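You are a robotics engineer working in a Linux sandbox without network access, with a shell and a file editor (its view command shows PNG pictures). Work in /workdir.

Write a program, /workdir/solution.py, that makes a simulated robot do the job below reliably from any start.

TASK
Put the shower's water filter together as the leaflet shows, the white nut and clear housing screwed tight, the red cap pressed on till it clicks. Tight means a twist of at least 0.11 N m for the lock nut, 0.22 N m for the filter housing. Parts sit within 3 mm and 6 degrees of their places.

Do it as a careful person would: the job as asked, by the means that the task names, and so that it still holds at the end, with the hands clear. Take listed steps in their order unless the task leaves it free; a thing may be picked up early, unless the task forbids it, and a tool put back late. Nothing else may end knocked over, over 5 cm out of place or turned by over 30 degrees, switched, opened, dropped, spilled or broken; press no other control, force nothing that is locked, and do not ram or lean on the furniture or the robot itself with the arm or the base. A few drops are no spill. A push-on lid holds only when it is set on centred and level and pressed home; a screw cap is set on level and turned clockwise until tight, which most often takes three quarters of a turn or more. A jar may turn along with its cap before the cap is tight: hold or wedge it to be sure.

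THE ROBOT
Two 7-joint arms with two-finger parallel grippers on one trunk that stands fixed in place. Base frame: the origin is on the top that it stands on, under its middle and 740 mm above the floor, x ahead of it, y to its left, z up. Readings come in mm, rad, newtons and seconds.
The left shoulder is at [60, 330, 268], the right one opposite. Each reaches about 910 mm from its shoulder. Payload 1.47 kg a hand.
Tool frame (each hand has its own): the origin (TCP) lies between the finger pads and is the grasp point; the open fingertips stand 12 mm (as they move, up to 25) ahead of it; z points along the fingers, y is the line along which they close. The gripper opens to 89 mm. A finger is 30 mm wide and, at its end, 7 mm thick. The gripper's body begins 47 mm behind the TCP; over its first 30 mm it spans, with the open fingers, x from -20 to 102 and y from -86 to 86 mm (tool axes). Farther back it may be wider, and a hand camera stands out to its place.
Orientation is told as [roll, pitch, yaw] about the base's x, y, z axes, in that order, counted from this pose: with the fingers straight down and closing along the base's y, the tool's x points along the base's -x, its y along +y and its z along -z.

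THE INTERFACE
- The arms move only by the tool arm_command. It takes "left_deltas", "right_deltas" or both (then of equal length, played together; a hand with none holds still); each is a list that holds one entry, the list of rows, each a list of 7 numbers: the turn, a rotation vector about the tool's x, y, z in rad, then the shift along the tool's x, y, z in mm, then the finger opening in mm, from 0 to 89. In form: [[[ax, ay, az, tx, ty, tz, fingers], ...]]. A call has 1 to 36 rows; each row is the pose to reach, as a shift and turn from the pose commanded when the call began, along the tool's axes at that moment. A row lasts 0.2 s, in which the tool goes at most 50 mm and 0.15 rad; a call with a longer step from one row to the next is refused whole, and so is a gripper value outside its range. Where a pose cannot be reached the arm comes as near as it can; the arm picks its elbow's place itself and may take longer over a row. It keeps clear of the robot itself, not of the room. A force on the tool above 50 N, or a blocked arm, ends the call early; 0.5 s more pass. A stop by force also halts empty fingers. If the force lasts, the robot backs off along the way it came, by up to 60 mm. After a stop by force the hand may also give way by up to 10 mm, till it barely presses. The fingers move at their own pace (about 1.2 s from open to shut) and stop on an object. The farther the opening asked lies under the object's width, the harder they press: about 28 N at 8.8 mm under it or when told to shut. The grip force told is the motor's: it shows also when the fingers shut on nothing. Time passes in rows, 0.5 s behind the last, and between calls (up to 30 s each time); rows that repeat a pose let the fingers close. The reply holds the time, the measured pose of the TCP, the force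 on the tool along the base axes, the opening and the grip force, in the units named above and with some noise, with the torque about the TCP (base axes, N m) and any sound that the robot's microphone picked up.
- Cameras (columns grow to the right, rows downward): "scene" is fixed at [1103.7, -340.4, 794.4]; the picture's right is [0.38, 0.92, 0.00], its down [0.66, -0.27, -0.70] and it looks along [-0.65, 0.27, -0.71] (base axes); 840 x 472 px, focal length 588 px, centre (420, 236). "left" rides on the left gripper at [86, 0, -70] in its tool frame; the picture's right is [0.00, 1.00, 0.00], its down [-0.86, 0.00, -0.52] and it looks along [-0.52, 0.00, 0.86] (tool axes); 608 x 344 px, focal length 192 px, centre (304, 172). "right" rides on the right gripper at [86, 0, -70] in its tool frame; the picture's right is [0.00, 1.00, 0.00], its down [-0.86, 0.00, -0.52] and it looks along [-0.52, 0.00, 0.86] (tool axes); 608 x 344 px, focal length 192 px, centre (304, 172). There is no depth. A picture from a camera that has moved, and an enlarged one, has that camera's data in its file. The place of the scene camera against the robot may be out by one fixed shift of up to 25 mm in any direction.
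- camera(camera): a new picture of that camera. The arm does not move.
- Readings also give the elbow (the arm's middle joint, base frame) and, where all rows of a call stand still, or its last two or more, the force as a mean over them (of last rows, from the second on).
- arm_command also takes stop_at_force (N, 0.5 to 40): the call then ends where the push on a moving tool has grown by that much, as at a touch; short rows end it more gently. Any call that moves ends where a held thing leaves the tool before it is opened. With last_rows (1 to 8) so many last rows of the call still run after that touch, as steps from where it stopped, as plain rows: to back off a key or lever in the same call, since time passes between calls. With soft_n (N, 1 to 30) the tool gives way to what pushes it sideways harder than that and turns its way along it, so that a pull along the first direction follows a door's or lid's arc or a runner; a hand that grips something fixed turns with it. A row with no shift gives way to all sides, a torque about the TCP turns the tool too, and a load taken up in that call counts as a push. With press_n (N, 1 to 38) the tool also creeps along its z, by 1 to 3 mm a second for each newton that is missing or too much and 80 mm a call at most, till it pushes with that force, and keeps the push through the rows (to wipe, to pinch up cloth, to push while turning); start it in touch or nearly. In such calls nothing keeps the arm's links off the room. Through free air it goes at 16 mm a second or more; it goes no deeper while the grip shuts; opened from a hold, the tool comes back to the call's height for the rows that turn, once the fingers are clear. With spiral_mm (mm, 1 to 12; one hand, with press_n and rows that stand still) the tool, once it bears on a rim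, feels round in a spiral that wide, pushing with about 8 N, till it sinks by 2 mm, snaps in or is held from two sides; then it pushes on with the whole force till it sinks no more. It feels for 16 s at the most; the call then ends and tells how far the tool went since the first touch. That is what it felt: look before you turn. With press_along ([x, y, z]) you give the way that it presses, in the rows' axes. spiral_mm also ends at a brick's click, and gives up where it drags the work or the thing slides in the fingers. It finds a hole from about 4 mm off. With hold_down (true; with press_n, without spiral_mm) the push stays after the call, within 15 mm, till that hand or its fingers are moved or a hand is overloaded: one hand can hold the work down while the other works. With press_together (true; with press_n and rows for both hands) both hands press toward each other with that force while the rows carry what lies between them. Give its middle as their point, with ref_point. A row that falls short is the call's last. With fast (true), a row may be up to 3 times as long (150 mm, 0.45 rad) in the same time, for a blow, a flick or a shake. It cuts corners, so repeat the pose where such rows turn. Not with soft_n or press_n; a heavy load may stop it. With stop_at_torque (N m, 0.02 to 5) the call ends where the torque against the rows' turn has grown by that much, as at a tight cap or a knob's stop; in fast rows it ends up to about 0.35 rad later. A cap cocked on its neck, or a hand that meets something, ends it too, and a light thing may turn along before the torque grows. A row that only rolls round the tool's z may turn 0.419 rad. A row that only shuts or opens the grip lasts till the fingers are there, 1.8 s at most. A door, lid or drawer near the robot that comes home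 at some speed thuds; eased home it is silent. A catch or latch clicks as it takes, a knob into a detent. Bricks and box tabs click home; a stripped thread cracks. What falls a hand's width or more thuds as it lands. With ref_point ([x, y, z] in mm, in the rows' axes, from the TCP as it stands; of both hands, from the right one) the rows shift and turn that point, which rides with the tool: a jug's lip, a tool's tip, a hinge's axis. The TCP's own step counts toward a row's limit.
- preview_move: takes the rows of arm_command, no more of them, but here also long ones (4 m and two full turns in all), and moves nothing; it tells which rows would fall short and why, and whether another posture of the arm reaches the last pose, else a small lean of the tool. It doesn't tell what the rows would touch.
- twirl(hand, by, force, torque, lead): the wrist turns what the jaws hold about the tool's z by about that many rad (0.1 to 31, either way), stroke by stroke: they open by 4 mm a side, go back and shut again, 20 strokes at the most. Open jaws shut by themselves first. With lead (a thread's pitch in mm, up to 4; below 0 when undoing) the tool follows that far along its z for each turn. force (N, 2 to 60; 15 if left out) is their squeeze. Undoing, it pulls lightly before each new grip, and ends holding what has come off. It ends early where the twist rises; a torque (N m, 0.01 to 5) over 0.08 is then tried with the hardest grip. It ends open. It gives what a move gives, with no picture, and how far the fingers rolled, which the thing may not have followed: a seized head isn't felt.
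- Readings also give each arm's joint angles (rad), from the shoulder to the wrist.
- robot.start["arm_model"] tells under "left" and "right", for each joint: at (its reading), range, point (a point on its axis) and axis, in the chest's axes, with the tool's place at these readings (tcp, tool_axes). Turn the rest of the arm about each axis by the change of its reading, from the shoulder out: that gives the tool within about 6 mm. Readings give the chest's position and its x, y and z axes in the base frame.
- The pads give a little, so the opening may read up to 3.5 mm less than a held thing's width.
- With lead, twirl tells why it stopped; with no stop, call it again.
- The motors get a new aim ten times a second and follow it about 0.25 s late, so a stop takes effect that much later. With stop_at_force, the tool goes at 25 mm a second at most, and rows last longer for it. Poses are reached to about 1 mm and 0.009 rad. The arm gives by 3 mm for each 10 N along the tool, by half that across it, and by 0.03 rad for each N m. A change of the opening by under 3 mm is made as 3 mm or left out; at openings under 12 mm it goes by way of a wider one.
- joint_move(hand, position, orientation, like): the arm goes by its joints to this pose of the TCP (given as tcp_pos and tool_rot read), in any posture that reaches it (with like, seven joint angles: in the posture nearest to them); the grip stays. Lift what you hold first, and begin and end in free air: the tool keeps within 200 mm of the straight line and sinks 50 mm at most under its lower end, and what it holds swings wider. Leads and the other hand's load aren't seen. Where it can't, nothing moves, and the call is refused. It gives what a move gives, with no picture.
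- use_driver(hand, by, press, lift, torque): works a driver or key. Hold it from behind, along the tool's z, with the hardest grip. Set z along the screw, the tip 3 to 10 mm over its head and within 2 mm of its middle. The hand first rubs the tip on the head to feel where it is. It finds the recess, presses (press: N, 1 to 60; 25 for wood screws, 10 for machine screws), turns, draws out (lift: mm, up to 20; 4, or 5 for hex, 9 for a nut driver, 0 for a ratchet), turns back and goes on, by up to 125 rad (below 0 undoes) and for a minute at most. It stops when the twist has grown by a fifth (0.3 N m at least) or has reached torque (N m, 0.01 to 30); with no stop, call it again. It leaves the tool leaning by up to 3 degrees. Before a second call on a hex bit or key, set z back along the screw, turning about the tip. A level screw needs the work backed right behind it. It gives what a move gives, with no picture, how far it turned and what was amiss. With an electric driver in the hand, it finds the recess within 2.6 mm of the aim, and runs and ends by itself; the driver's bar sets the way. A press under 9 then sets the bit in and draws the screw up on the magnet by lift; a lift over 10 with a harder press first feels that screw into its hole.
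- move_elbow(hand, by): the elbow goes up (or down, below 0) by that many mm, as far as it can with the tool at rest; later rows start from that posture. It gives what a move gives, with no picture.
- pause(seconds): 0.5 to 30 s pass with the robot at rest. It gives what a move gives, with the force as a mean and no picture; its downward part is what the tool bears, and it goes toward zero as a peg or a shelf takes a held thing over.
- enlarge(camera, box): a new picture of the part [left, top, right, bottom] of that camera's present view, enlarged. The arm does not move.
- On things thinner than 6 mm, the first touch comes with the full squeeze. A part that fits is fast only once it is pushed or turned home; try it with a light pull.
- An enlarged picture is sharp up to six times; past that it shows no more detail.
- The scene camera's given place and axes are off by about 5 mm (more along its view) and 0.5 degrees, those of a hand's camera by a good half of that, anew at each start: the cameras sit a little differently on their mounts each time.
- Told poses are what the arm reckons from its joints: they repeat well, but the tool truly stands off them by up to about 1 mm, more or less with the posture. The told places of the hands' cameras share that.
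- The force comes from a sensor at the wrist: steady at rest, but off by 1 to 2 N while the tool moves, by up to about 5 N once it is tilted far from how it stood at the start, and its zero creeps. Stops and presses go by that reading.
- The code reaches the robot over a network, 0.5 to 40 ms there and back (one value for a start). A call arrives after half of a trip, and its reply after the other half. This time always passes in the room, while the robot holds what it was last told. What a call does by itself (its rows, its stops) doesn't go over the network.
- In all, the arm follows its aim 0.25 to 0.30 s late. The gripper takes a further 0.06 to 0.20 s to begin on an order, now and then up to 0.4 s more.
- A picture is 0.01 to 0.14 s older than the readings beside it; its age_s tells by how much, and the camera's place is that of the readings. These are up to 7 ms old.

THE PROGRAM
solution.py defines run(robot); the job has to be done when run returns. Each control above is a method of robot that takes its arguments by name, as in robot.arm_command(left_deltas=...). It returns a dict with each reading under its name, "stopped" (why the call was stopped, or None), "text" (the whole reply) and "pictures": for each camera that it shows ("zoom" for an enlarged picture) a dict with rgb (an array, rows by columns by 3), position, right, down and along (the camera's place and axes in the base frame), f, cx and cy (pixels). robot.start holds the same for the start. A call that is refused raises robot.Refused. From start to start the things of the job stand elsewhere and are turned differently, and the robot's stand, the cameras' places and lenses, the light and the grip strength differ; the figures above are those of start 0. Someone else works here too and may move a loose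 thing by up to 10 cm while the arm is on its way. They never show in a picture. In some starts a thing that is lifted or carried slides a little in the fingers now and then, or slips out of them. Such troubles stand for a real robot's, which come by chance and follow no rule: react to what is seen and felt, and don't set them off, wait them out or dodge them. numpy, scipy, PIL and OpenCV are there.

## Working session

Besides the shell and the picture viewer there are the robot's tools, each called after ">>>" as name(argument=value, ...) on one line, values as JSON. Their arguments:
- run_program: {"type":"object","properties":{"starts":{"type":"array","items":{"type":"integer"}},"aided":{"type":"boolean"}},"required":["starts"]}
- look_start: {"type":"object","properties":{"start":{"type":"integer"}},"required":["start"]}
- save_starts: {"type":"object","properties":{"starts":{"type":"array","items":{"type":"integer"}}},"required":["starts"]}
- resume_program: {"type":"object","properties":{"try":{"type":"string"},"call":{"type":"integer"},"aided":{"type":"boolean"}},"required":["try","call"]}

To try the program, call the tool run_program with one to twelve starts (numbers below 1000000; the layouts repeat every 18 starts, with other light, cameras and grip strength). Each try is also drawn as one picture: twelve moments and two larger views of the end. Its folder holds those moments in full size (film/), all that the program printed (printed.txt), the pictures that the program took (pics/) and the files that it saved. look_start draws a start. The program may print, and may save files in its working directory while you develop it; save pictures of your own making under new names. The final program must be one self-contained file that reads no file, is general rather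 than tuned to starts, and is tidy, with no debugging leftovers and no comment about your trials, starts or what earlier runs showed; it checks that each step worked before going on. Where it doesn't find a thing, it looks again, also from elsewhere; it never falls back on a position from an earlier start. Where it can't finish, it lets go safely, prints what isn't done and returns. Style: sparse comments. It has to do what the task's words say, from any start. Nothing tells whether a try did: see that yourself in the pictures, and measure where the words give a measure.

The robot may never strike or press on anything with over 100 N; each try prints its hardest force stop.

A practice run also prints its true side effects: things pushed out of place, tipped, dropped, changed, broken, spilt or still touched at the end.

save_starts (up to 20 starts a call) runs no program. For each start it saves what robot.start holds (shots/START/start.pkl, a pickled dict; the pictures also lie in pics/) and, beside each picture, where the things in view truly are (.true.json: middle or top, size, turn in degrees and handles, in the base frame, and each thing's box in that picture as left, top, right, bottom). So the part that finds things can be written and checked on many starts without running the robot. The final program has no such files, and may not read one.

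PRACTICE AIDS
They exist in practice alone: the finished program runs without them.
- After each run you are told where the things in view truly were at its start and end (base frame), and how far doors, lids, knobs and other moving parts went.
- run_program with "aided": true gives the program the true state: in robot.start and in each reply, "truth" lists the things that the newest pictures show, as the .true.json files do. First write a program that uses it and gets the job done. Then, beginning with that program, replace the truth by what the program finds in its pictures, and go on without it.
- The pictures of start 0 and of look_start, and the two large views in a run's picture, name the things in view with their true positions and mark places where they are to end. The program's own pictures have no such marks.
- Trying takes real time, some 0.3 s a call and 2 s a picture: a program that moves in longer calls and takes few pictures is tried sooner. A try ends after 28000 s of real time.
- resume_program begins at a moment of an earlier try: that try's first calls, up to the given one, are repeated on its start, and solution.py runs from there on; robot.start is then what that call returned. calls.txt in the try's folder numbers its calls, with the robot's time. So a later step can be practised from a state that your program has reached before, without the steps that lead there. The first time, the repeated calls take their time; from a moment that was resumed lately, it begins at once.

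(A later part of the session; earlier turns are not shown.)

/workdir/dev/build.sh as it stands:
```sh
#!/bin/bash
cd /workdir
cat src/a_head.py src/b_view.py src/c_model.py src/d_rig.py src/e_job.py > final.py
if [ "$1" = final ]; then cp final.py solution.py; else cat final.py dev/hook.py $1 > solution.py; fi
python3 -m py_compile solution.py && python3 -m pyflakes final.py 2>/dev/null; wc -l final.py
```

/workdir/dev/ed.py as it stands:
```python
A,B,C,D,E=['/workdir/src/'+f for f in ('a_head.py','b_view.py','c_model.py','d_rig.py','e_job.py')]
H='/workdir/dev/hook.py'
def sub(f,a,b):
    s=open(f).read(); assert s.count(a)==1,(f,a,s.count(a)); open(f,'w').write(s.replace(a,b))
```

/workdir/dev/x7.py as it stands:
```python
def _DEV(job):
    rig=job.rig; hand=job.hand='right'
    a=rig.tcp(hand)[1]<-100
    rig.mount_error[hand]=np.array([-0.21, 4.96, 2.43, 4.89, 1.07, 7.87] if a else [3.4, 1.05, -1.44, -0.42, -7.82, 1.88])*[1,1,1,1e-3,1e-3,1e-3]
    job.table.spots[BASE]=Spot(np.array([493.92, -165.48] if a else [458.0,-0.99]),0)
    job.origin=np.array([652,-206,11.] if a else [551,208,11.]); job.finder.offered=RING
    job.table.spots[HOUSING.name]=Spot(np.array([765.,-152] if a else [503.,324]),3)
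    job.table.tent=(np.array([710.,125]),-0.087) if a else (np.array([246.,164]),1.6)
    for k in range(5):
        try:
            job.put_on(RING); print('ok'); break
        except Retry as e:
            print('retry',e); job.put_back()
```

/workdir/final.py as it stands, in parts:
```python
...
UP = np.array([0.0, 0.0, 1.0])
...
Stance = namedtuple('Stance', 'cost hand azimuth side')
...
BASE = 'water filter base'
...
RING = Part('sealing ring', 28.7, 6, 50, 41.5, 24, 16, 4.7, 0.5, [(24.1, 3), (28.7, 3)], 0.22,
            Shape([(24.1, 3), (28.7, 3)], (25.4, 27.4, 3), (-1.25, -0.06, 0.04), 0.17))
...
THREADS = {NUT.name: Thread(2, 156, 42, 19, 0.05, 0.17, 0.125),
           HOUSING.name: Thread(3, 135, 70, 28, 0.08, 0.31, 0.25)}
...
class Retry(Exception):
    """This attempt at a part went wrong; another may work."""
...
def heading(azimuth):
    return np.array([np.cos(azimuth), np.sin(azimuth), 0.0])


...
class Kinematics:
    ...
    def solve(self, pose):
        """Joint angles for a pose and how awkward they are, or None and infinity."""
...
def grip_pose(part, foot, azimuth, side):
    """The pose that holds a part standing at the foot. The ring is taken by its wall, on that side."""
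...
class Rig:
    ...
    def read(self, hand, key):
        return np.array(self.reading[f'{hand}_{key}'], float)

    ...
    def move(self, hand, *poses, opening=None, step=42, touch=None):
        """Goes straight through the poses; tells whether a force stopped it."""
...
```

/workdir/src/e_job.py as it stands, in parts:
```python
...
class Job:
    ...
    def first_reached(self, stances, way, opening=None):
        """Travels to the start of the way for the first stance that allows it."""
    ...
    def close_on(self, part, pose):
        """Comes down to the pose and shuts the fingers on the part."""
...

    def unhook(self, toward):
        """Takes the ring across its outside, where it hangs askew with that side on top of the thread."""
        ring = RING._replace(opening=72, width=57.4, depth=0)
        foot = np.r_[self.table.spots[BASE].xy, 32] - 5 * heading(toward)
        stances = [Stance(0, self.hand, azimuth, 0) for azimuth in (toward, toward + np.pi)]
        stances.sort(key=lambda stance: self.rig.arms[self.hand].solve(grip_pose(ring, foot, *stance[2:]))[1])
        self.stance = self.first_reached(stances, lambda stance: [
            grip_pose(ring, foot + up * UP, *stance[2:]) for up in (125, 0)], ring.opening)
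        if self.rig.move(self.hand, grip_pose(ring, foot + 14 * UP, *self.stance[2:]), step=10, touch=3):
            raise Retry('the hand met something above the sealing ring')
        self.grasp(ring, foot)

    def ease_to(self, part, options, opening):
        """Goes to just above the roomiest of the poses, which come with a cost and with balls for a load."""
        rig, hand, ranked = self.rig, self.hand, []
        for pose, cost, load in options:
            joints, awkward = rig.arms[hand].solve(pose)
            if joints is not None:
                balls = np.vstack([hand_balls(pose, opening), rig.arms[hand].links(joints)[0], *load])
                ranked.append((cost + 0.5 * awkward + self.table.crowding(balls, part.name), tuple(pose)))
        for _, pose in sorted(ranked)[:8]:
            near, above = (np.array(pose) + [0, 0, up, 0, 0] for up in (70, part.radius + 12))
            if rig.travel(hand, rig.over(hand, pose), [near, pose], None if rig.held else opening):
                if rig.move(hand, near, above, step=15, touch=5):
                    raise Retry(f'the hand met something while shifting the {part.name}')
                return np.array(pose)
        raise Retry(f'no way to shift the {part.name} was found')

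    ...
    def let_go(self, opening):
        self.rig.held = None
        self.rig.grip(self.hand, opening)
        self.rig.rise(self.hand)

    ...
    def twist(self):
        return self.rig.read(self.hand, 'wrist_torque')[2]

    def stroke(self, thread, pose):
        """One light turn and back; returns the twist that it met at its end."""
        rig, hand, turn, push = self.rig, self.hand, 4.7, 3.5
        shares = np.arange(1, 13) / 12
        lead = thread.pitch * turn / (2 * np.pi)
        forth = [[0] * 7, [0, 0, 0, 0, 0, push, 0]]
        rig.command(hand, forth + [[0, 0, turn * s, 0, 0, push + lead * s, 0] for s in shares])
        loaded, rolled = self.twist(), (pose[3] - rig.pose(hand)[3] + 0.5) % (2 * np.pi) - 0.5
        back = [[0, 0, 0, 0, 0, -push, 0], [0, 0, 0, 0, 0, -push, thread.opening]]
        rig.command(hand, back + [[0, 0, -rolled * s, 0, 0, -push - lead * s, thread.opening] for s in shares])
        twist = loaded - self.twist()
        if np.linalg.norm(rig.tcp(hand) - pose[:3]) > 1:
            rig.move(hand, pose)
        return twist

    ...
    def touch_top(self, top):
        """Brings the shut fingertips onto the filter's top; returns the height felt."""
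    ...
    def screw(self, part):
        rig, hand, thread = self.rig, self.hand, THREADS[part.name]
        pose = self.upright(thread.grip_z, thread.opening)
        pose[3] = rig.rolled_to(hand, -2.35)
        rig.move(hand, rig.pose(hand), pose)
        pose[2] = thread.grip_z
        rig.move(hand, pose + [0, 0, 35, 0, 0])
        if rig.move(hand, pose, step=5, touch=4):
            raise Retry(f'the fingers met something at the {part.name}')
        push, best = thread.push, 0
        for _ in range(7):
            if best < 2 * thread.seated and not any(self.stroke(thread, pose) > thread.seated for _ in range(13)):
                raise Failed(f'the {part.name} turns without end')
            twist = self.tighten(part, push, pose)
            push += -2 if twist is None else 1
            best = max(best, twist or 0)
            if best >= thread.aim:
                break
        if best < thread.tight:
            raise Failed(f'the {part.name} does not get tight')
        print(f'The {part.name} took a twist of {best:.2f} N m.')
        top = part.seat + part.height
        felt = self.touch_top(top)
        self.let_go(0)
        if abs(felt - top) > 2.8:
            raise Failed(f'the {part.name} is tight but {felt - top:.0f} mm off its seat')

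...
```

```bash
cd /workdir; cut -c1-210 runs/044_start2/log.txt | sed -n '/unhook/,$p' | head -40; echo; cut -c1-210 runs/043_start45/log.txt | sed -n '/unhook/,$p' | head -40
```

```text
  58.4 #9  unhook -2.967
  58.4 #9   park left
  61.9 #11     . arm r 14  [457.500,-1.700,182.300] F [-1.900,0.900,0.900] M 0.110 w 72.000 j [0.42, 0.81, 0.25, 1.05, 0.13, 1.93, -2.66]  
  61.9 #11   travel -> True
  61.9 #11   first_reached -> St(0.0,r,-2.97,0)
  66.9 #12     . arm r 11 {stop_at_f:3} [457.500,-1.300,71.600] F [-1.900,1.000,0.600] M 0.120 w 72.000 j [0.44, 0.91, 0.22, 1.19, 0.12, 1.69, -2.72]  
  67.6 #13     . arm r 1  [457.200,-1.000,70.700] F [-1.700,1.000,0.900] M 0.120 w 72.000 j [0.44, 0.91, 0.22, 1.19, 0.12, 1.69, -2.72]  
  69.0 #14     . arm r 4 {stop_at_f:3} [458.800,-0.700,57.300] F [-1.500,1.200,0.700] M 0.130 w 72.000 j [0.44, 0.95, 0.21, 1.18, 0.11, 1.68, -2.72]  
  70.9 #15     . arm r 1  [458.800,-0.700,57.300] F [-1.600,0.800,0.900] M 0.110 w 57.600 j [0.44, 0.95, 0.21, 1.18, 0.11, 1.68, -2.72]  
  70.9 #15 !! sits Retry('the sealing ring caught on the thread and was taken off')
  70.9 #15 put_back
  70.9 #16    . preview right hand would fall short: row 1, 2, 3 (row 1: the arm is stretched; short by 58.0 mm and 0.0 rad; no clear posture reaches the last pose from here)
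  70.9 #16  travel -> False
  72.0 #17    . arm r 8 {stop_at_f:3} [458.900,-0.900,56.800] F [-1.600,1.100,0.800] M 0.130 w 57.600 j [0.44, 0.94, 0.22, 1.18, 0.11, 1.68, -2.72] stopped in row 2 (right hand): the force on the tool changed b
  73.2 #18    . arm r 1  [459.200,-0.900,56.800] F [-1.700,1.300,0.900] M 0.150 w 69.600 j [0.43, 0.94, 0.22, 1.19, 0.11, 1.66, -2.72]  
  74.8 #19    . arm r 5  [459.100,-0.700,205.600] F [-1.300,0.700,0.100] M 0.090 w 69.600 j [0.42, 0.82, 0.27, 0.97, 0.13, 2.0, -2.64]  
  74.8 #19 stand_by right
  74.8 #19  park left
  74.8 #20    . preview right hand would fall short: row 1 (row 1: the arm is stretched; short by 17.0 mm and 0.052 rad; no clear posture reaches the last pose from here; it does with the tool t
  74.8 #21    . preview right hand would fall short: row 1, 2, 3 (row 1: the arm is stretched; short by 61.0 mm and 0.0 rad; no clear posture reaches the last pose from here; it does with the to
  74.8 #21  travel -> False
  74.8 #21  park left
  76.5 #23    . arm r 5  [518.100,-23.600,205.100] F [-1.200,0.700,0.000] M 0.030 w 88.800 j [0.27, 0.8, 0.22, 1.02, 0.32, 1.85, -2.37]  
  76.5 #23  travel -> True
  76.5 #23  first_reached -> St(0.8,r,2.84,0)
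  76.5 #23  glance right [450.4, -2.59] water filter base
  76.5 #24     . pic 6 {camera:right, box:[134,71,476,264]} 
  76.5 #24     truth water filter base [452.000,-4.000,69.000] [0.000,137.000] tilt 0
  76.5 #24     truth sealing ring [452.000,-4.000,27.000] [24.000,30.000] tilt 0
  76.5 #24   find -> {steel str:[[488.4, -124.59],0.515], water fil:[[450.4, -2.59],0.421]}
  76.5 #24  <- glance True
  76.5 #24 <- stand_by [450.4, -2.59]
  76.5 #24 sits sealing ring
  78.6 #26    . arm r 1  [497.200,-18.000,204.600] F [-0.800,0.400,0.900] M 0.010 w 59.600 j [0.3, 0.71, 0.18, 1.17, 0.36, 1.78, -2.39]  
  78.6 #26  travel -> True
  78.6 #27    . pic 7 {camera:right, box:[255,155,355,211]} 
  78.6 #27    truth water filter base [452.000,-4.000,69.000] [0.000,137.000] tilt 0
  78.6 #27    truth sealing ring [452.000,-4.000,27.000] [24.000,30.000] tilt 0
  78.6 #27  fit [450.4, -2.59] [[5.300,137]] 12 -> [[450.2, -2.39],0.760]
  78.6 #27  dark_side -> None

  95.1 #9  unhook -1.702
  95.1 #9   park left
  97.7 #11     . arm r 10  [494.600,-168.400,183.200] F [0.000,-0.300,0.400] M -0.020 w 72.000 j [-1.48, 0.72, 1.66, 2.41, -0.09, 0.6, -1.24]  
  97.7 #11   travel -> True
  97.7 #11   first_reached -> St(0.0,r,1.44,0)
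 102.6 #12     . arm r 12 {stop_at_f:3} [493.800,-168.200,71.900] F [0.400,-0.300,0.200] M 0.020 w 72.000 j [-1.19, 0.8, 1.26, 2.46, -0.17, 0.33, -1.35]  
 103.4 #13     . arm r 1  [494.700,-168.900,70.300] F [0.100,-0.100,0.100] M -0.020 w 72.000 j [-1.18, 0.8, 1.25, 2.45, -0.18, 0.33, -1.35]  
 104.7 #14     . arm r 4 {stop_at_f:3} [494.600,-168.400,57.500] F [-0.100,-0.100,0.200] M -0.030 w 72.000 j [-1.15, 0.83, 1.21, 2.44, -0.18, 0.31, -1.36]  
 106.4 #15     . arm r 1  [494.500,-168.400,57.400] F [-0.100,-0.100,0.400] M -0.040 w 58.000 j [-1.15, 0.83, 1.21, 2.44, -0.18, 0.31, -1.36]  
 106.4 #15 !! sits Retry('the sealing ring caught on the thread and was taken off')
 106.4 #15 put_back
 108.1 #17    . arm r 12  [516.800,-173.500,204.900] F [-0.300,0.200,0.200] M -0.040 w 10.400 j [-1.44, 0.71, 1.65, 2.3, -0.06, 0.67, -1.24] stopped in row 5 (right hand): the held thing left the tool; the comm
 108.1 #17  !! travel Retry('the sealing ring slipped out of the fingers')
 109.2 #18    . arm r 1  [516.700,-173.600,204.800] F [0.100,0.100,0.200] M -0.020 w 22.400 j [-1.44, 0.71, 1.65, 2.3, -0.06, 0.67, -1.24]  
 109.2 #18 stand_by right
 109.2 #18  park left
 110.4 #20    . arm r 3  [492.100,-241.300,204.900] F [0.100,-0.100,0.100] M -0.020 w 78.800 j [-1.64, 0.81, 1.7, 2.31, -0.13, 0.87, -1.39]  
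 110.4 #20  travel -> True
 110.4 #20  first_reached -> St(0.5,r,1.54,0)
 110.4 #20  glance right [494.22, -170.78] water filter base
 110.4 #21     . pic 6 {camera:right, box:[133,72,474,265]} 
 110.4 #21     truth water filter base [493.000,-171.000,69.000] [0.000,137.000] tilt 0
 110.4 #21     truth sealing ring [500.000,-167.000,39.000] [21.000,56.000] tilt 27
 110.4 #21   find -> {lock nut:[[631.22, -121.78],0.629], water fil:[[496.22, -167.78],0.232]}
 110.4 #21  <- glance True
 110.4 #21 <- stand_by [496.22, -167.78]
 110.4 #21 sits sealing ring
 112.3 #23    . arm r 1  [494.900,-217.200,205.300] F [0.200,-0.200,0.200] M 0.000 w 59.600 j [-1.57, 0.78, 1.69, 2.31, -0.12, 0.83, -1.35]  
 112.3 #23  travel -> True
 112.3 #24    . pic 7 {camera:right, box:[254,154,354,211]} 
 112.3 #24    truth water filter base [493.000,-171.000,69.000] [0.000,137.000] tilt 0
 112.3 #24    truth sealing ring [500.000,-167.000,39.000] [21.000,56.000] tilt 27
 112.3 #24  fit [496.22, -167.78] [[5.300,137]] 12 -> [[495.92, -167.88],0.782]
 112.3 #24  dark_side -> -2.579
 112.3 #24  unhook -2.579
 112.3 #24   park left
 114.8 #26     . arm r 10  [497.700,-166.700,182.500] F [0.500,-0.300,0.300] M 0.030 w 71.600 j [-2.03, 0.27, 2.34, 2.73, 0.04, -0.07, -0.34]  
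 114.8 #26   travel -> True
 114.8 #26   first_reached -> St(0.0,r,0.56,0)
 119.7 #27     . arm r 12 {stop_at_f:3} [498.300,-166.300,85.000] F [0.100,-0.300,0.100] M 0.000 w 71.600 j [-0.74, 0.36, 1.07, 2.74, 0.18, -0.46, -0.56] stopped in row 12 (right hand): the force on the tool ch
```

```bash
cd /workdir; cut -c1-250 runs/043_start45/log.txt | sed -n '/#27 /,$p' | grep -E "arm r|truth sealing|!!|unhook|preview" | cut -c1-130,165-250 | head -70
```

```text
 119.7 #27     . arm r 12 {stop_at_f:3} [498.300,-166.300,85.000] F [0.100,-0.300,0.100] M 0.000 w 71.600 j [-0.74, 0.36, 1.07, 2. row 12 (right hand): the force on the tool changed by as much as was asked; the 
 119.7 #27  !! unhook Retry('the hand met something above the sealing ring')
 119.7 #27 !! sits Retry('the hand met something above the sealing ring')
 120.6 #28    . arm r 1  [498.400,-166.300,85.000] F [0.200,-0.400,0.100] M 0.010 w 84.000 j [-0.74, 0.36, 1.07, 2.74, 0.18, -0.46
 122.0 #29    . arm r 4  [499.000,-166.700,205.200] F [0.100,-0.100,0.100] M -0.020 w 83.600 j [-2.14, 0.32, 2.43, 2.71, -0.1, 0.0
 123.2 #31    . arm r 3  [433.600,-200.900,204.500] F [0.600,-0.200,0.400] M 0.020 w 88.800 j [-2.54, 0.58, 2.74, 2.94, -0.24, 0.0
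 123.2 #32     truth sealing ring [500.000,-167.000,39.000] [21.000,56.000] tilt 27
 125.1 #34    . arm r 1  [453.400,-194.000,205.200] F [0.300,-0.200,-0.300] M 0.000 w 59.600 j [-2.48, 0.49, 2.7, 2.88, -0.22, 0.0
 125.1 #35    truth sealing ring [500.000,-167.000,39.000] [21.000,56.000] tilt 27
 125.1 #35  unhook -2.485
 130.7 #37     . arm r 25  [502.000,-166.400,183.200] F [0.200,-0.400,-0.100] M 0.010 w 71.600 j [-2.28, -0.74, 2.48, 1.29, 0.15, 
 135.7 #38     . arm r 12 {stop_at_f:3} [502.900,-167.200,70.700] F [-0.100,0.000,0.400] M 0.050 w 71.600 j [-2.23, -0.9, 2.45, 1.
 136.4 #39     . arm r 1  [502.800,-167.100,70.800] F [0.000,-0.100,0.500] M 0.040 w 71.600 j [-2.24, -0.9, 2.45, 1.41, 0.26, 1.66
 137.8 #40     . arm r 4 {stop_at_f:3} [502.500,-166.000,57.500] F [0.000,-0.100,0.100] M 0.030 w 71.600 j [-2.25, -0.92, 2.48, 1.
 139.4 #41     . arm r 1  [502.600,-166.000,57.600] F [-0.200,0.000,0.200] M 0.050 w 56.400 j [-2.25, -0.92, 2.48, 1.41, 0.26, 1.6
 139.4 #41 !! sits Retry('the sealing ring caught on the thread and was taken off')
 139.4 #42    . preview right hand would fall short: row 2, 3 (row 2: the arm is stretched; short by 83.0 mm and 0.0 rad; no clearm here; it does with the tool 
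 139.4 #43    . preview right hand would fall short: row 2, 3 (row 2: the arm is stretched; short by 156.0 mm and 0.0 rad; no cleaom here; it does with the tool
 140.5 #44    . arm r 8 {stop_at_f:3} [502.400,-165.400,56.900] F [-0.500,0.300,0.500] M 0.030 w 56.400 j [-2.25, -0.92, 2.47, 1.4w 2 (right hand): the force on the tool changed by as much as was asked; the  
 141.6 #45    . arm r 1  [501.900,-166.200,57.000] F [0.100,-0.200,0.100] M 0.020 w 68.800 j [-2.24, -0.92, 2.47, 1.42, 0.27, 1.64
 143.1 #46    . arm r 5  [503.400,-165.900,204.900] F [0.100,0.100,0.100] M 0.040 w 68.800 j [-2.24, -0.76, 2.41, 1.24, 0.18, 1.95
 144.4 #48    . arm r 3  [546.400,-121.800,204.700] F [0.200,-0.200,-0.500] M 0.030 w 88.800 j [-2.42, -1.06, 2.47, 0.64, 0.24, 2.
 144.4 #49     truth sealing ring [501.000,-168.000,39.000] [21.000,56.000] tilt 28
 146.3 #51    . arm r 1  [527.300,-137.200,205.200] F [0.300,0.200,0.200] M 0.040 w 59.600 j [-2.28, -0.9, 2.41, 0.99, 0.19, 2.03,
 146.3 #52    truth sealing ring [501.000,-168.000,39.000] [21.000,56.000] tilt 28
 146.3 #52  unhook -3.061
 148.4 #54     . arm r 8  [499.400,-170.400,182.900] F [0.200,-0.100,0.500] M 0.020 w 71.600 j [-2.26, -0.88, 2.13, 1.26, 0.61, 2.
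 153.4 #55     . arm r 12 {stop_at_f:3} [499.100,-170.300,71.600] F [0.100,0.100,0.100] M 0.040 w 71.600 j [-2.24, -1.02, 2.18, 1.
 154.1 #56     . arm r 1  [499.000,-170.400,70.500] F [0.000,0.100,0.500] M 0.040 w 71.600 j [-2.24, -1.03, 2.18, 1.39, 0.7, 1.85,
 155.5 #57     . arm r 4 {stop_at_f:3} [498.200,-170.000,57.300] F [0.100,0.100,0.300] M 0.030 w 71.600 j [-2.25, -1.05, 2.19, 1.3
 157.3 #58     . arm r 1  [498.300,-170.000,57.400] F [0.100,0.000,0.400] M 0.030 w 56.400 j [-2.25, -1.05, 2.19, 1.39, 0.72, 1.84
 157.3 #58 !! sits Retry('the sealing ring caught on the thread and was taken off')
 157.3 #59    . preview right hand would fall short: row 2, 3 (row 2: joint 7 at its end (1 is at the shoulder); short by 91.0 mm hes the last pose from here; i
 157.3 #60    . preview right hand would fall short: row 1, 2, 3 (row 1: joint 7 at its end (1 is at the shoulder); short by 5.0 maches the last pose from here;
 158.3 #61    . arm r 8 {stop_at_f:3} [498.400,-170.000,57.100] F [0.000,0.300,0.700] M 0.030 w 56.400 j [-2.24, -1.05, 2.19, 1.392 (right hand): the force on the tool changed by as much as was asked; the  
 159.5 #62    . arm r 1  [498.400,-169.900,57.000] F [-0.200,0.100,0.100] M 0.050 w 68.400 j [-2.25, -1.06, 2.19, 1.38, 0.72, 1.84
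 161.0 #63    . arm r 5  [497.500,-170.900,205.300] F [-0.200,-0.200,0.300] M 0.010 w 68.000 j [-2.26, -0.88, 2.1, 1.23, 0.61, 2.1
 162.4 #65    . arm r 3  [560.400,-170.900,204.600] F [0.100,0.000,0.300] M 0.020 w 88.800 j [-2.59, -1.34, 1.37, 0.58, 1.56, 2.56
 162.4 #66     truth sealing ring [498.000,-170.000,38.000] [22.000,54.000] tilt 23
 164.3 #68    . arm r 1  [542.500,-168.700,205.400] F [-0.500,0.100,0.300] M 0.040 w 60.000 j [-2.46, -1.38, 1.3, 0.79, 1.47, 2.59
 164.3 #69    truth sealing ring [498.000,-170.000,38.000] [22.000,54.000] tilt 23
 164.3 #69  unhook -2.967
 164.3 #70     . preview right hand would fall short: row 1, 2, 3, 4, 5, 6, 7 (row 1: joint 7 at its end (1 is at the shoulder); sher posture of the arm reaches 
 171.2 #72     . arm r 28  [494.800,-168.300,182.900] F [0.500,-0.200,0.400] M -0.010 w 72.000 j [-0.41, -0.28, 0.94, 2.71, 0.62, 
 176.2 #73     . arm r 12 {stop_at_f:3} [493.900,-168.700,72.300] F [0.100,-0.200,0.300] M -0.010 w 72.000 j [-1.87, -0.35, 2.28, 
 176.9 #74     . arm r 1  [494.200,-167.600,69.800] F [0.400,-0.100,0.500] M -0.020 w 72.000 j [-1.9, -0.36, 2.31, 2.75, -0.09, -0
 178.1 #75     . arm r 3 {stop_at_f:3} [495.000,-169.200,57.300] F [0.200,-0.100,0.200] M -0.010 w 72.000 j [-1.95, -0.42, 2.35, 2
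 179.9 #76     . arm r 1  [494.600,-169.700,57.300] F [0.400,-0.200,0.100] M -0.010 w 56.800 j [-1.95, -0.42, 2.35, 2.74, -0.12, -
 179.9 #76 !! sits Retry('the sealing ring caught on the thread and was taken off')
 181.9 #78    . arm r 12  [552.000,-182.400,205.000] F [0.600,-0.300,0.000] M 0.020 w 3.200 j [-0.92, -0.28, 1.35, 2.49, 0.87, 0.0hand): the held thing left the tool; the commanded pose is now the thud
 181.9 #78  !! travel Retry('the sealing ring slipped out of the fingers')
 183.1 #79    . arm r 1  [551.900,-182.500,204.800] F [0.700,-0.300,0.000] M 0.010 w 14.800 j [-0.92, -0.27, 1.35, 2.5, 0.87, 0.06
```

```bash
cd /workdir; cat > /tmp/p.py <<'EOF'
from ed import *
s=open(E).read()
i=s.index("    def unhook(self, toward):"); j=s.index("    def ease_to(self")
s=s[:i]+'''    def unhook(self, toward):
        """Levels a ring that hangs askew, with that side on top of the thread, and lets it down again."""
        rig, hand, ring = self.rig, self.hand, RING._replace(opening=72, width=57.4, depth=0)
        foot = np.r_[self.table.spots[BASE].xy, 32] - 5 * heading(toward)
        stances = [Stance(0, hand, azimuth, 0) for azimuth in (toward, toward + np.pi)]
        stances.sort(key=lambda stance: rig.arms[hand].solve(grip_pose(ring, foot, *stance[2:]))[1])
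        self.stance = self.first_reached(stances, lambda stance: [
            grip_pose(ring, foot + up * UP, *stance[2:]) for up in (125, 0)], ring.opening)
        grip = grip_pose(ring, foot, *self.stance[2:])
        if rig.move(hand, grip + [0, 0, 14, 0, 0], step=8, touch=4):
            raise Retry('the hand met something above the sealing ring')
        self.close_on(ring, grip)
        # The low side is drawn against the thread and lifted over it; pressed onto the top, the ring levels.
        way = ((0, 8), (8, 8), (8, 20), (9.6, 20), (9.6, -5))
        rig.move(hand, *(grip + np.r_[on * heading(toward) + up * UP, 0, 0] for on, up in way), step=2, touch=6)
        self.let_go(ring.opening)

'''+s[j:]
open(E,'w').write(s)
sub(E,"'the sealing ring caught on the thread and was taken off'","'the sealing ring had caught on the thread'")
EOF
cd dev && PYTHONPATH=. python3 /tmp/p.py && cd ..; dev/build.sh dev/x7.py
```

```text
1452 final.py
```

>>> resume_program(try="027_start45", call=67, aided=true)

```text
start 45: the program ran to its end; ended at 119 s after 24 calls; force stops 0; side effects: none; picture: runs/045_start45/film.png
truly, at the start (base frame, mm): water filter base middle [489.0, -164.0, 69.0], turned -176.0 degrees; sealing ring middle [652.0, -206.0, 14.0], turned 89.0 degrees; steel strainer middle [330.0, -160.0, 9.0], turned 86.0 degrees; gold cartridge middle [195.0, -236.0, 14.0], turned -7.0 degrees; orange cartridge middle [255.0, -154.0, 14.0], turned 86.0 degrees; black cartridge middle [324.0, -239.0, 14.0], turned 86.0 degrees; sediment pad middle [180.0, -149.0, 9.0], turned 86.0 degrees; lock nut middle [628.0, -125.0, 12.0], turned 89.0 degrees; filter housing middle [765.0, -152.0, 73.0], turned 89.0 degrees; dust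 cap middle [691.0, -126.0, 12.0], turned 89.0 degrees; small red t-shirt middle [296.0, 146.0, 11.0], its own corners (two of the hem, then the upper outer ends) [[269.0, 255.0, 12.0], [343.0, 255.0, 8.0], [362.0, 176.0, 9.0], [231.0, 174.0, 11.0]], the middle of its top edge [291.0, 258.0, 8.0], 27% lying open; filter layer tray middle [252.0, -194.0, 7.0], turned -4.0 degrees; filter leaflet middle [710.0, 125.0, 133.0], turned -5.0 degrees; filter housing tray middle [703.0, -171.0, 7.0], turned -1.0 degrees
truly, at the end (base frame, mm): water filter base middle [493.0, -180.0, 69.0], turned -178.0 degrees; sealing ring middle [494.0, -180.0, 27.0], turned 44.0 degrees; steel strainer middle [330.0, -160.0, 9.0], turned 86.0 degrees; gold cartridge middle [195.0, -236.0, 14.0], turned -7.0 degrees; orange cartridge middle [255.0, -154.0, 14.0], turned 86.0 degrees; black cartridge middle [324.0, -239.0, 14.0], turned 86.0 degrees; sediment pad middle [180.0, -149.0, 9.0], turned 86.0 degrees; lock nut middle [628.0, -125.0, 12.0], turned 89.0 degrees; filter housing middle [765.0, -152.0, 73.0], turned 89.0 degrees; dust cap middle [691.0, -126.0, 12.0], turned 89.0 degrees; filter housing tray middle [703.0, -171.0, 7.0], turned -1.0 degrees; filter layer tray middle [252.0, -194.0, 7.0], turned -4.0 degrees; filter leaflet middle [710.0, 125.0, 133.0], turned -5.0 degrees
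resumed; arm_model True
retry the sealing ring had caught on the thread
ok
t 119.2 real 44 cpu 2
```

>>> resume_program(try="043_start45", call=87, aided=true)

```text
start 45: the program ran to its end; ended at 153 s after 35 calls; force stops 0; side effects: none; picture: runs/046_start45/film.png
truly, at the start (base frame, mm): water filter base middle [489.0, -164.0, 69.0], turned -176.0 degrees; sealing ring middle [652.0, -206.0, 14.0], turned 89.0 degrees; steel strainer middle [330.0, -160.0, 9.0], turned 86.0 degrees; gold cartridge middle [195.0, -236.0, 14.0], turned -7.0 degrees; orange cartridge middle [255.0, -154.0, 14.0], turned 86.0 degrees; black cartridge middle [324.0, -239.0, 14.0], turned 86.0 degrees; sediment pad middle [180.0, -149.0, 9.0], turned 86.0 degrees; lock nut middle [628.0, -125.0, 12.0], turned 89.0 degrees; filter housing middle [765.0, -152.0, 73.0], turned 89.0 degrees; dust cap middle [691.0, -126.0, 12.0], turned 89.0 degrees; small red t-shirt middle [296.0, 146.0, 11.0], its own corners (two of the hem, then the upper outer ends) [[269.0, 255.0, 12.0], [343.0, 255.0, 8.0], [362.0, 176.0, 9.0], [231.0, 174.0, 11.0]], the middle of its top edge [291.0, 258.0, 8.0], 27% lying open; filter layer tray middle [252.0, -194.0, 7.0], turned -4.0 degrees; filter leaflet middle [710.0, 125.0, 133.0], turned -5.0 degrees; filter housing tray middle [703.0, -171.0, 7.0], turned -1.0 degrees
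truly, at the end (base frame, mm): water filter base middle [491.0, -176.0, 69.0], turned -176.0 degrees; sealing ring middle [490.0, -176.0, 27.0], turned 35.0 degrees; steel strainer middle [330.0, -160.0, 9.0], turned 86.0 degrees; gold cartridge middle [195.0, -236.0, 14.0], turned -7.0 degrees; orange cartridge middle [255.0, -154.0, 14.0], turned 86.0 degrees; black cartridge middle [324.0, -239.0, 14.0], turned 86.0 degrees; sediment pad middle [180.0, -149.0, 9.0], turned 86.0 degrees; lock nut middle [628.0, -125.0, 12.0], turned 89.0 degrees; filter housing middle [765.0, -152.0, 73.0], turned 89.0 degrees; dust cap middle [691.0, -126.0, 12.0], turned 89.0 degrees; filter housing tray middle [703.0, -171.0, 7.0], turned -1.0 degrees; filter leaflet middle [710.0, 125.0, 133.0], turned -5.0 degrees; filter layer tray middle [252.0, -194.0, 7.0], turned -4.0 degrees; small red t-shirt middle [296.0, 146.0, 11.0], its own corners (two of the hem, then the upper outer ends) [[269.0, 255.0, 12.0], [343.0, 255.0, 8.0], [362.0, 176.0, 9.0], [231.0, 174.0, 11.0]], the middle of its top edge [291.0, 258.0, 8.0], 27% lying open
resumed; arm_model True
retry the hand met something above the sealing ring
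retry the sealing ring had caught on the thread
ok
t 152.7 real 63 cpu 3
```

```bash
cd /workdir; grep -h -A1 "  stroke" runs/035_start10[0-9]/log.txt | grep -o "w [0-9.]*" | sort | uniq -c; grep -h "<- touch_top" runs/035_*/log.txt | awk '{print $NF}' | sort -n | tr '\n' ' '; cat > /tmp/p.py <<'EOF'
from ed import *
sub(E,'''    def stroke(self, thread, pose):
        """One light turn and back; returns the twist that it met at its end."""
        rig, hand, turn, push = self.rig, self.hand, 4.7, 3.5
''','''    def stroke(self, part, pose):
        """One light turn and back; returns the twist that it met at its end."""
        rig, hand, thread, turn, push = self.rig, self.hand, THREADS[part.name], 4.7, 3.5
''')
sub(E,'''        loaded, rolled = self.twist(), (''','''        if rig.read(hand, 'gripper_width') < 0.8 * part.width:
            raise Retry(f'the fingers missed the {part.name}')
        loaded, rolled = self.twist(), (''')
sub(E,"self.stroke(thread, pose)","self.stroke(part, pose)")
sub(E,'''        rig.move(hand, pose + [0, 0, 35, 0, 0])
''','')
sub(E,'''        self.touch_top(top)
        for force''','''        if abs(self.touch_top(top) - top) > 4:
            raise Retry(f'the {part.name} was not felt on the filter')
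        for force''')
EOF
cd dev && PYTHONPATH=. python3 /tmp/p.py && cd ..; dev/build.sh; sed -n '/    def twist/,/    def put_back/p' src/e_job.py
```

```text
     11 w 27.500
      8 w 27.600
      5 w 27.900
      3 w 28.000
      4 w 28.100
      2 w 28.200
      3 w 28.300
      7 w 28.400
      2 w 28.500
      3 w 28.600
      4 w 28.700
     35 w 28.800
      5 w 28.900
      2 w 55.500
      6 w 55.600
      2 w 55.900
      3 w 56.000
      1 w 56.100
      5 w 56.300
      7 w 56.400
      5 w 56.700
     19 w 56.800
      3 w 57.000
137.600 137.700 137.800 137.800 137.800 137.900 137.900 138.100 138.100 138.600 138.800 139.200 167.600 167.700 167.800 167.900 167.900 168.000 168.100 168.100 168.100 168.500 169.000 169.300 171.900 171.900 172.200 172.300 172.400 172.400 172.400 172.400 172.400 172.500 173.100 173.400 1454 final.py
    def twist(self):
        return self.rig.read(self.hand, 'wrist_torque')[2]

    def stroke(self, part, pose):
        """One light turn and back; returns the twist that it met at its end."""
        rig, hand, thread, turn, push = self.rig, self.hand, THREADS[part.name], 4.7, 3.5
        shares = np.arange(1, 13) / 12
        lead = thread.pitch * turn / (2 * np.pi)
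        forth = [[0] * 7, [0, 0, 0, 0, 0, push, 0]]
        rig.command(hand, forth + [[0, 0, turn * s, 0, 0, push + lead * s, 0] for s in shares])
        if rig.read(hand, 'gripper_width') < 0.8 * part.width:
            raise Retry(f'the fingers missed the {part.name}')
        loaded, rolled = self.twist(), (pose[3] - rig.pose(hand)[3] + 0.5) % (2 * np.pi) - 0.5
        back = [[0, 0, 0, 0, 0, -push, 0], [0, 0, 0, 0, 0, -push, thread.opening]]
        rig.command(hand, back + [[0, 0, -rolled * s, 0, 0, -push - lead * s, thread.opening] for s in shares])
        twist = loaded - self.twist()
        if np.linalg.norm(rig.tcp(hand) - pose[:3]) > 1:
            rig.move(hand, pose)
        return twist

    def tighten(self, part, push, pose):
        """Turns while pressing the base onto the table so that it cannot follow; returns the twist."""
        rig, hand, twists = self.rig, self.hand, []
        rig.grip(hand, 0)
        rig.command(hand, [[0] * 7] * 3, press_n=push)
        for count, step in ((5, 0.1), (2, 0.03), (2, 0.03)):
            rig.command(hand, [[0, 0, step * k, 0, 0, 0, 0] for k in range(1, count + 1)], press_n=push)
            # Fingers that have slid down onto the pad no longer twist the nut alone.
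            if part is NUT and rig.tcp(hand)[2] - fingertip(part.width) < part.seat + 1.5:
                break
            twists.append(self.twist())
        pose[:2] = rig.tcp(hand)[:2]
        rise = 0.6 * max(rig.read(hand, 'contact_force')[2], 0)
        rig.command(hand, [[0, 0, 0, 0, 0, -rise, 0], [0, 0, 0, 0, 0, -rise, THREADS[part.name].opening]])
        rig.move(hand, pose)
        self.finder.confirmed(BASE, pose[:2].copy())
        return max(twists) - self.twist() if twists else None

    def touch_top(self, top):
        """Brings the shut fingertips onto the filter's top; returns the height felt."""
        rig, hand, tip = self.rig, self.hand, fingertip(0)
        axis, azimuth = self.table.spots[BASE].xy, rig.pose(hand)[3]
        rig.move(hand, np.r_[axis, top + tip + 20, azimuth, 0])
        rig.grip(hand, 0)
        if not rig.move(hand, np.r_[axis, top + tip + 4, azimuth, 0], step=5, touch=2):
            rig.move(hand, np.r_[axis, top + tip - 5, azimuth, 0], step=1, touch=2)
        return rig.tcp(hand)[2] - tip

    def screw(self, part):
        rig, hand, thread = self.rig, self.hand, THREADS[part.name]
        pose = self.upright(thread.grip_z, thread.opening)
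        pose[3] = rig.rolled_to(hand, -2.35)
        rig.move(hand, rig.pose(hand), pose)
        pose[2] = thread.grip_z
        if rig.move(hand, pose, step=5, touch=4):
            raise Retry(f'the fingers met something at the {part.name}')
        push, best = thread.push, 0
        for _ in range(7):
            if best < 2 * thread.seated and not any(self.stroke(part, pose) > thread.seated for _ in range(13)):
                raise Failed(f'the {part.name} turns without end')
            twist = self.tighten(part, push, pose)
            push += -2 if twist is None else 1
            best = max(best, twist or 0)
            if best >= thread.aim:
                break
        if best < thread.tight:
            raise Failed(f'the {part.name} does not get tight')
        print(f'The {part.name} took a twist of {best:.2f} N m.')
        top = part.seat + part.height
        felt = self.touch_top(top)
        self.let_go(0)
        if abs(felt - top) > 2.8:
            raise Failed(f'the {part.name} is tight but {felt - top:.0f} mm off its seat')

    def press(self, part):
        rig, hand, top = self.rig, self.hand, part.rest + part.height
        self.upright(top + fingertip(0), 0)
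        if abs(self.touch_top(top) - top) > 4:
            raise Retry(f'the {part.name} was not felt on the filter')
        for force in (14, 22, 30):
            rig.command(hand, [[0] * 7] * 5, press_n=force)
            if any('snap' in sound or 'click' in sound for sound in rig.heard):
                break
        else:
            raise Failed(f'the {part.name} did not click')
        self.let_go(0)

    def put_back(self):
```

```bash
cd /workdir; ls; ls dev; wc -l src/*.py; cat dev/build.sh; ls runs | tail -20
```

```text
__pycache__
dev
final.py
pics
runs
shots
solution.py
src
start0
acc.py
build.sh
data.py
e1.py
e10.py
e11.py
e12.py
e13.py
e14.py
e2.py
e3.py
e4.py
e5.py
e6.py
e7.py
e8.py
e9.py
ed.py
hook.py
lib0.py
lying.py
mont.py
rstat.py
seg.py
t1.py
t10.py
t11.py
t12.py
t13.py
t14.py
t15.py
t16.py
t17.py
t18.py
t19.py
t2.py
t20.py
t21.py
t22.py
t23.py
t24.py
t25.py
t26.py
t27.py
t3.py
t4.py
t5.py
t6.py
t7.py
t8.py
t9.py
v0.py
views.py
x1.py
x2.py
x3.py
x4.py
x5.py
x6.py
x7.py
  147 src/a_head.py
  251 src/b_view.py
  168 src/c_model.py
  222 src/d_rig.py
  666 src/e_job.py
 1454 total
#!/bin/bash
cd /workdir
cat src/a_head.py src/b_view.py src/c_model.py src/d_rig.py src/e_job.py > final.py
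if [ "$1" = final ]; then cp final.py solution.py; else cat final.py dev/hook.py $1 > solution.py; fi
python3 -m py_compile solution.py && python3 -m pyflakes final.py 2>/dev/null; wc -l final.py
035_start103
035_start104
035_start105
035_start106
035_start107
035_start108
035_start109
035_start110
035_start111
036_start103
037_start103
038_start103
039_start45
040_start2
041_start45
042_start2
043_start45
044_start2
045_start45
046_start45
```

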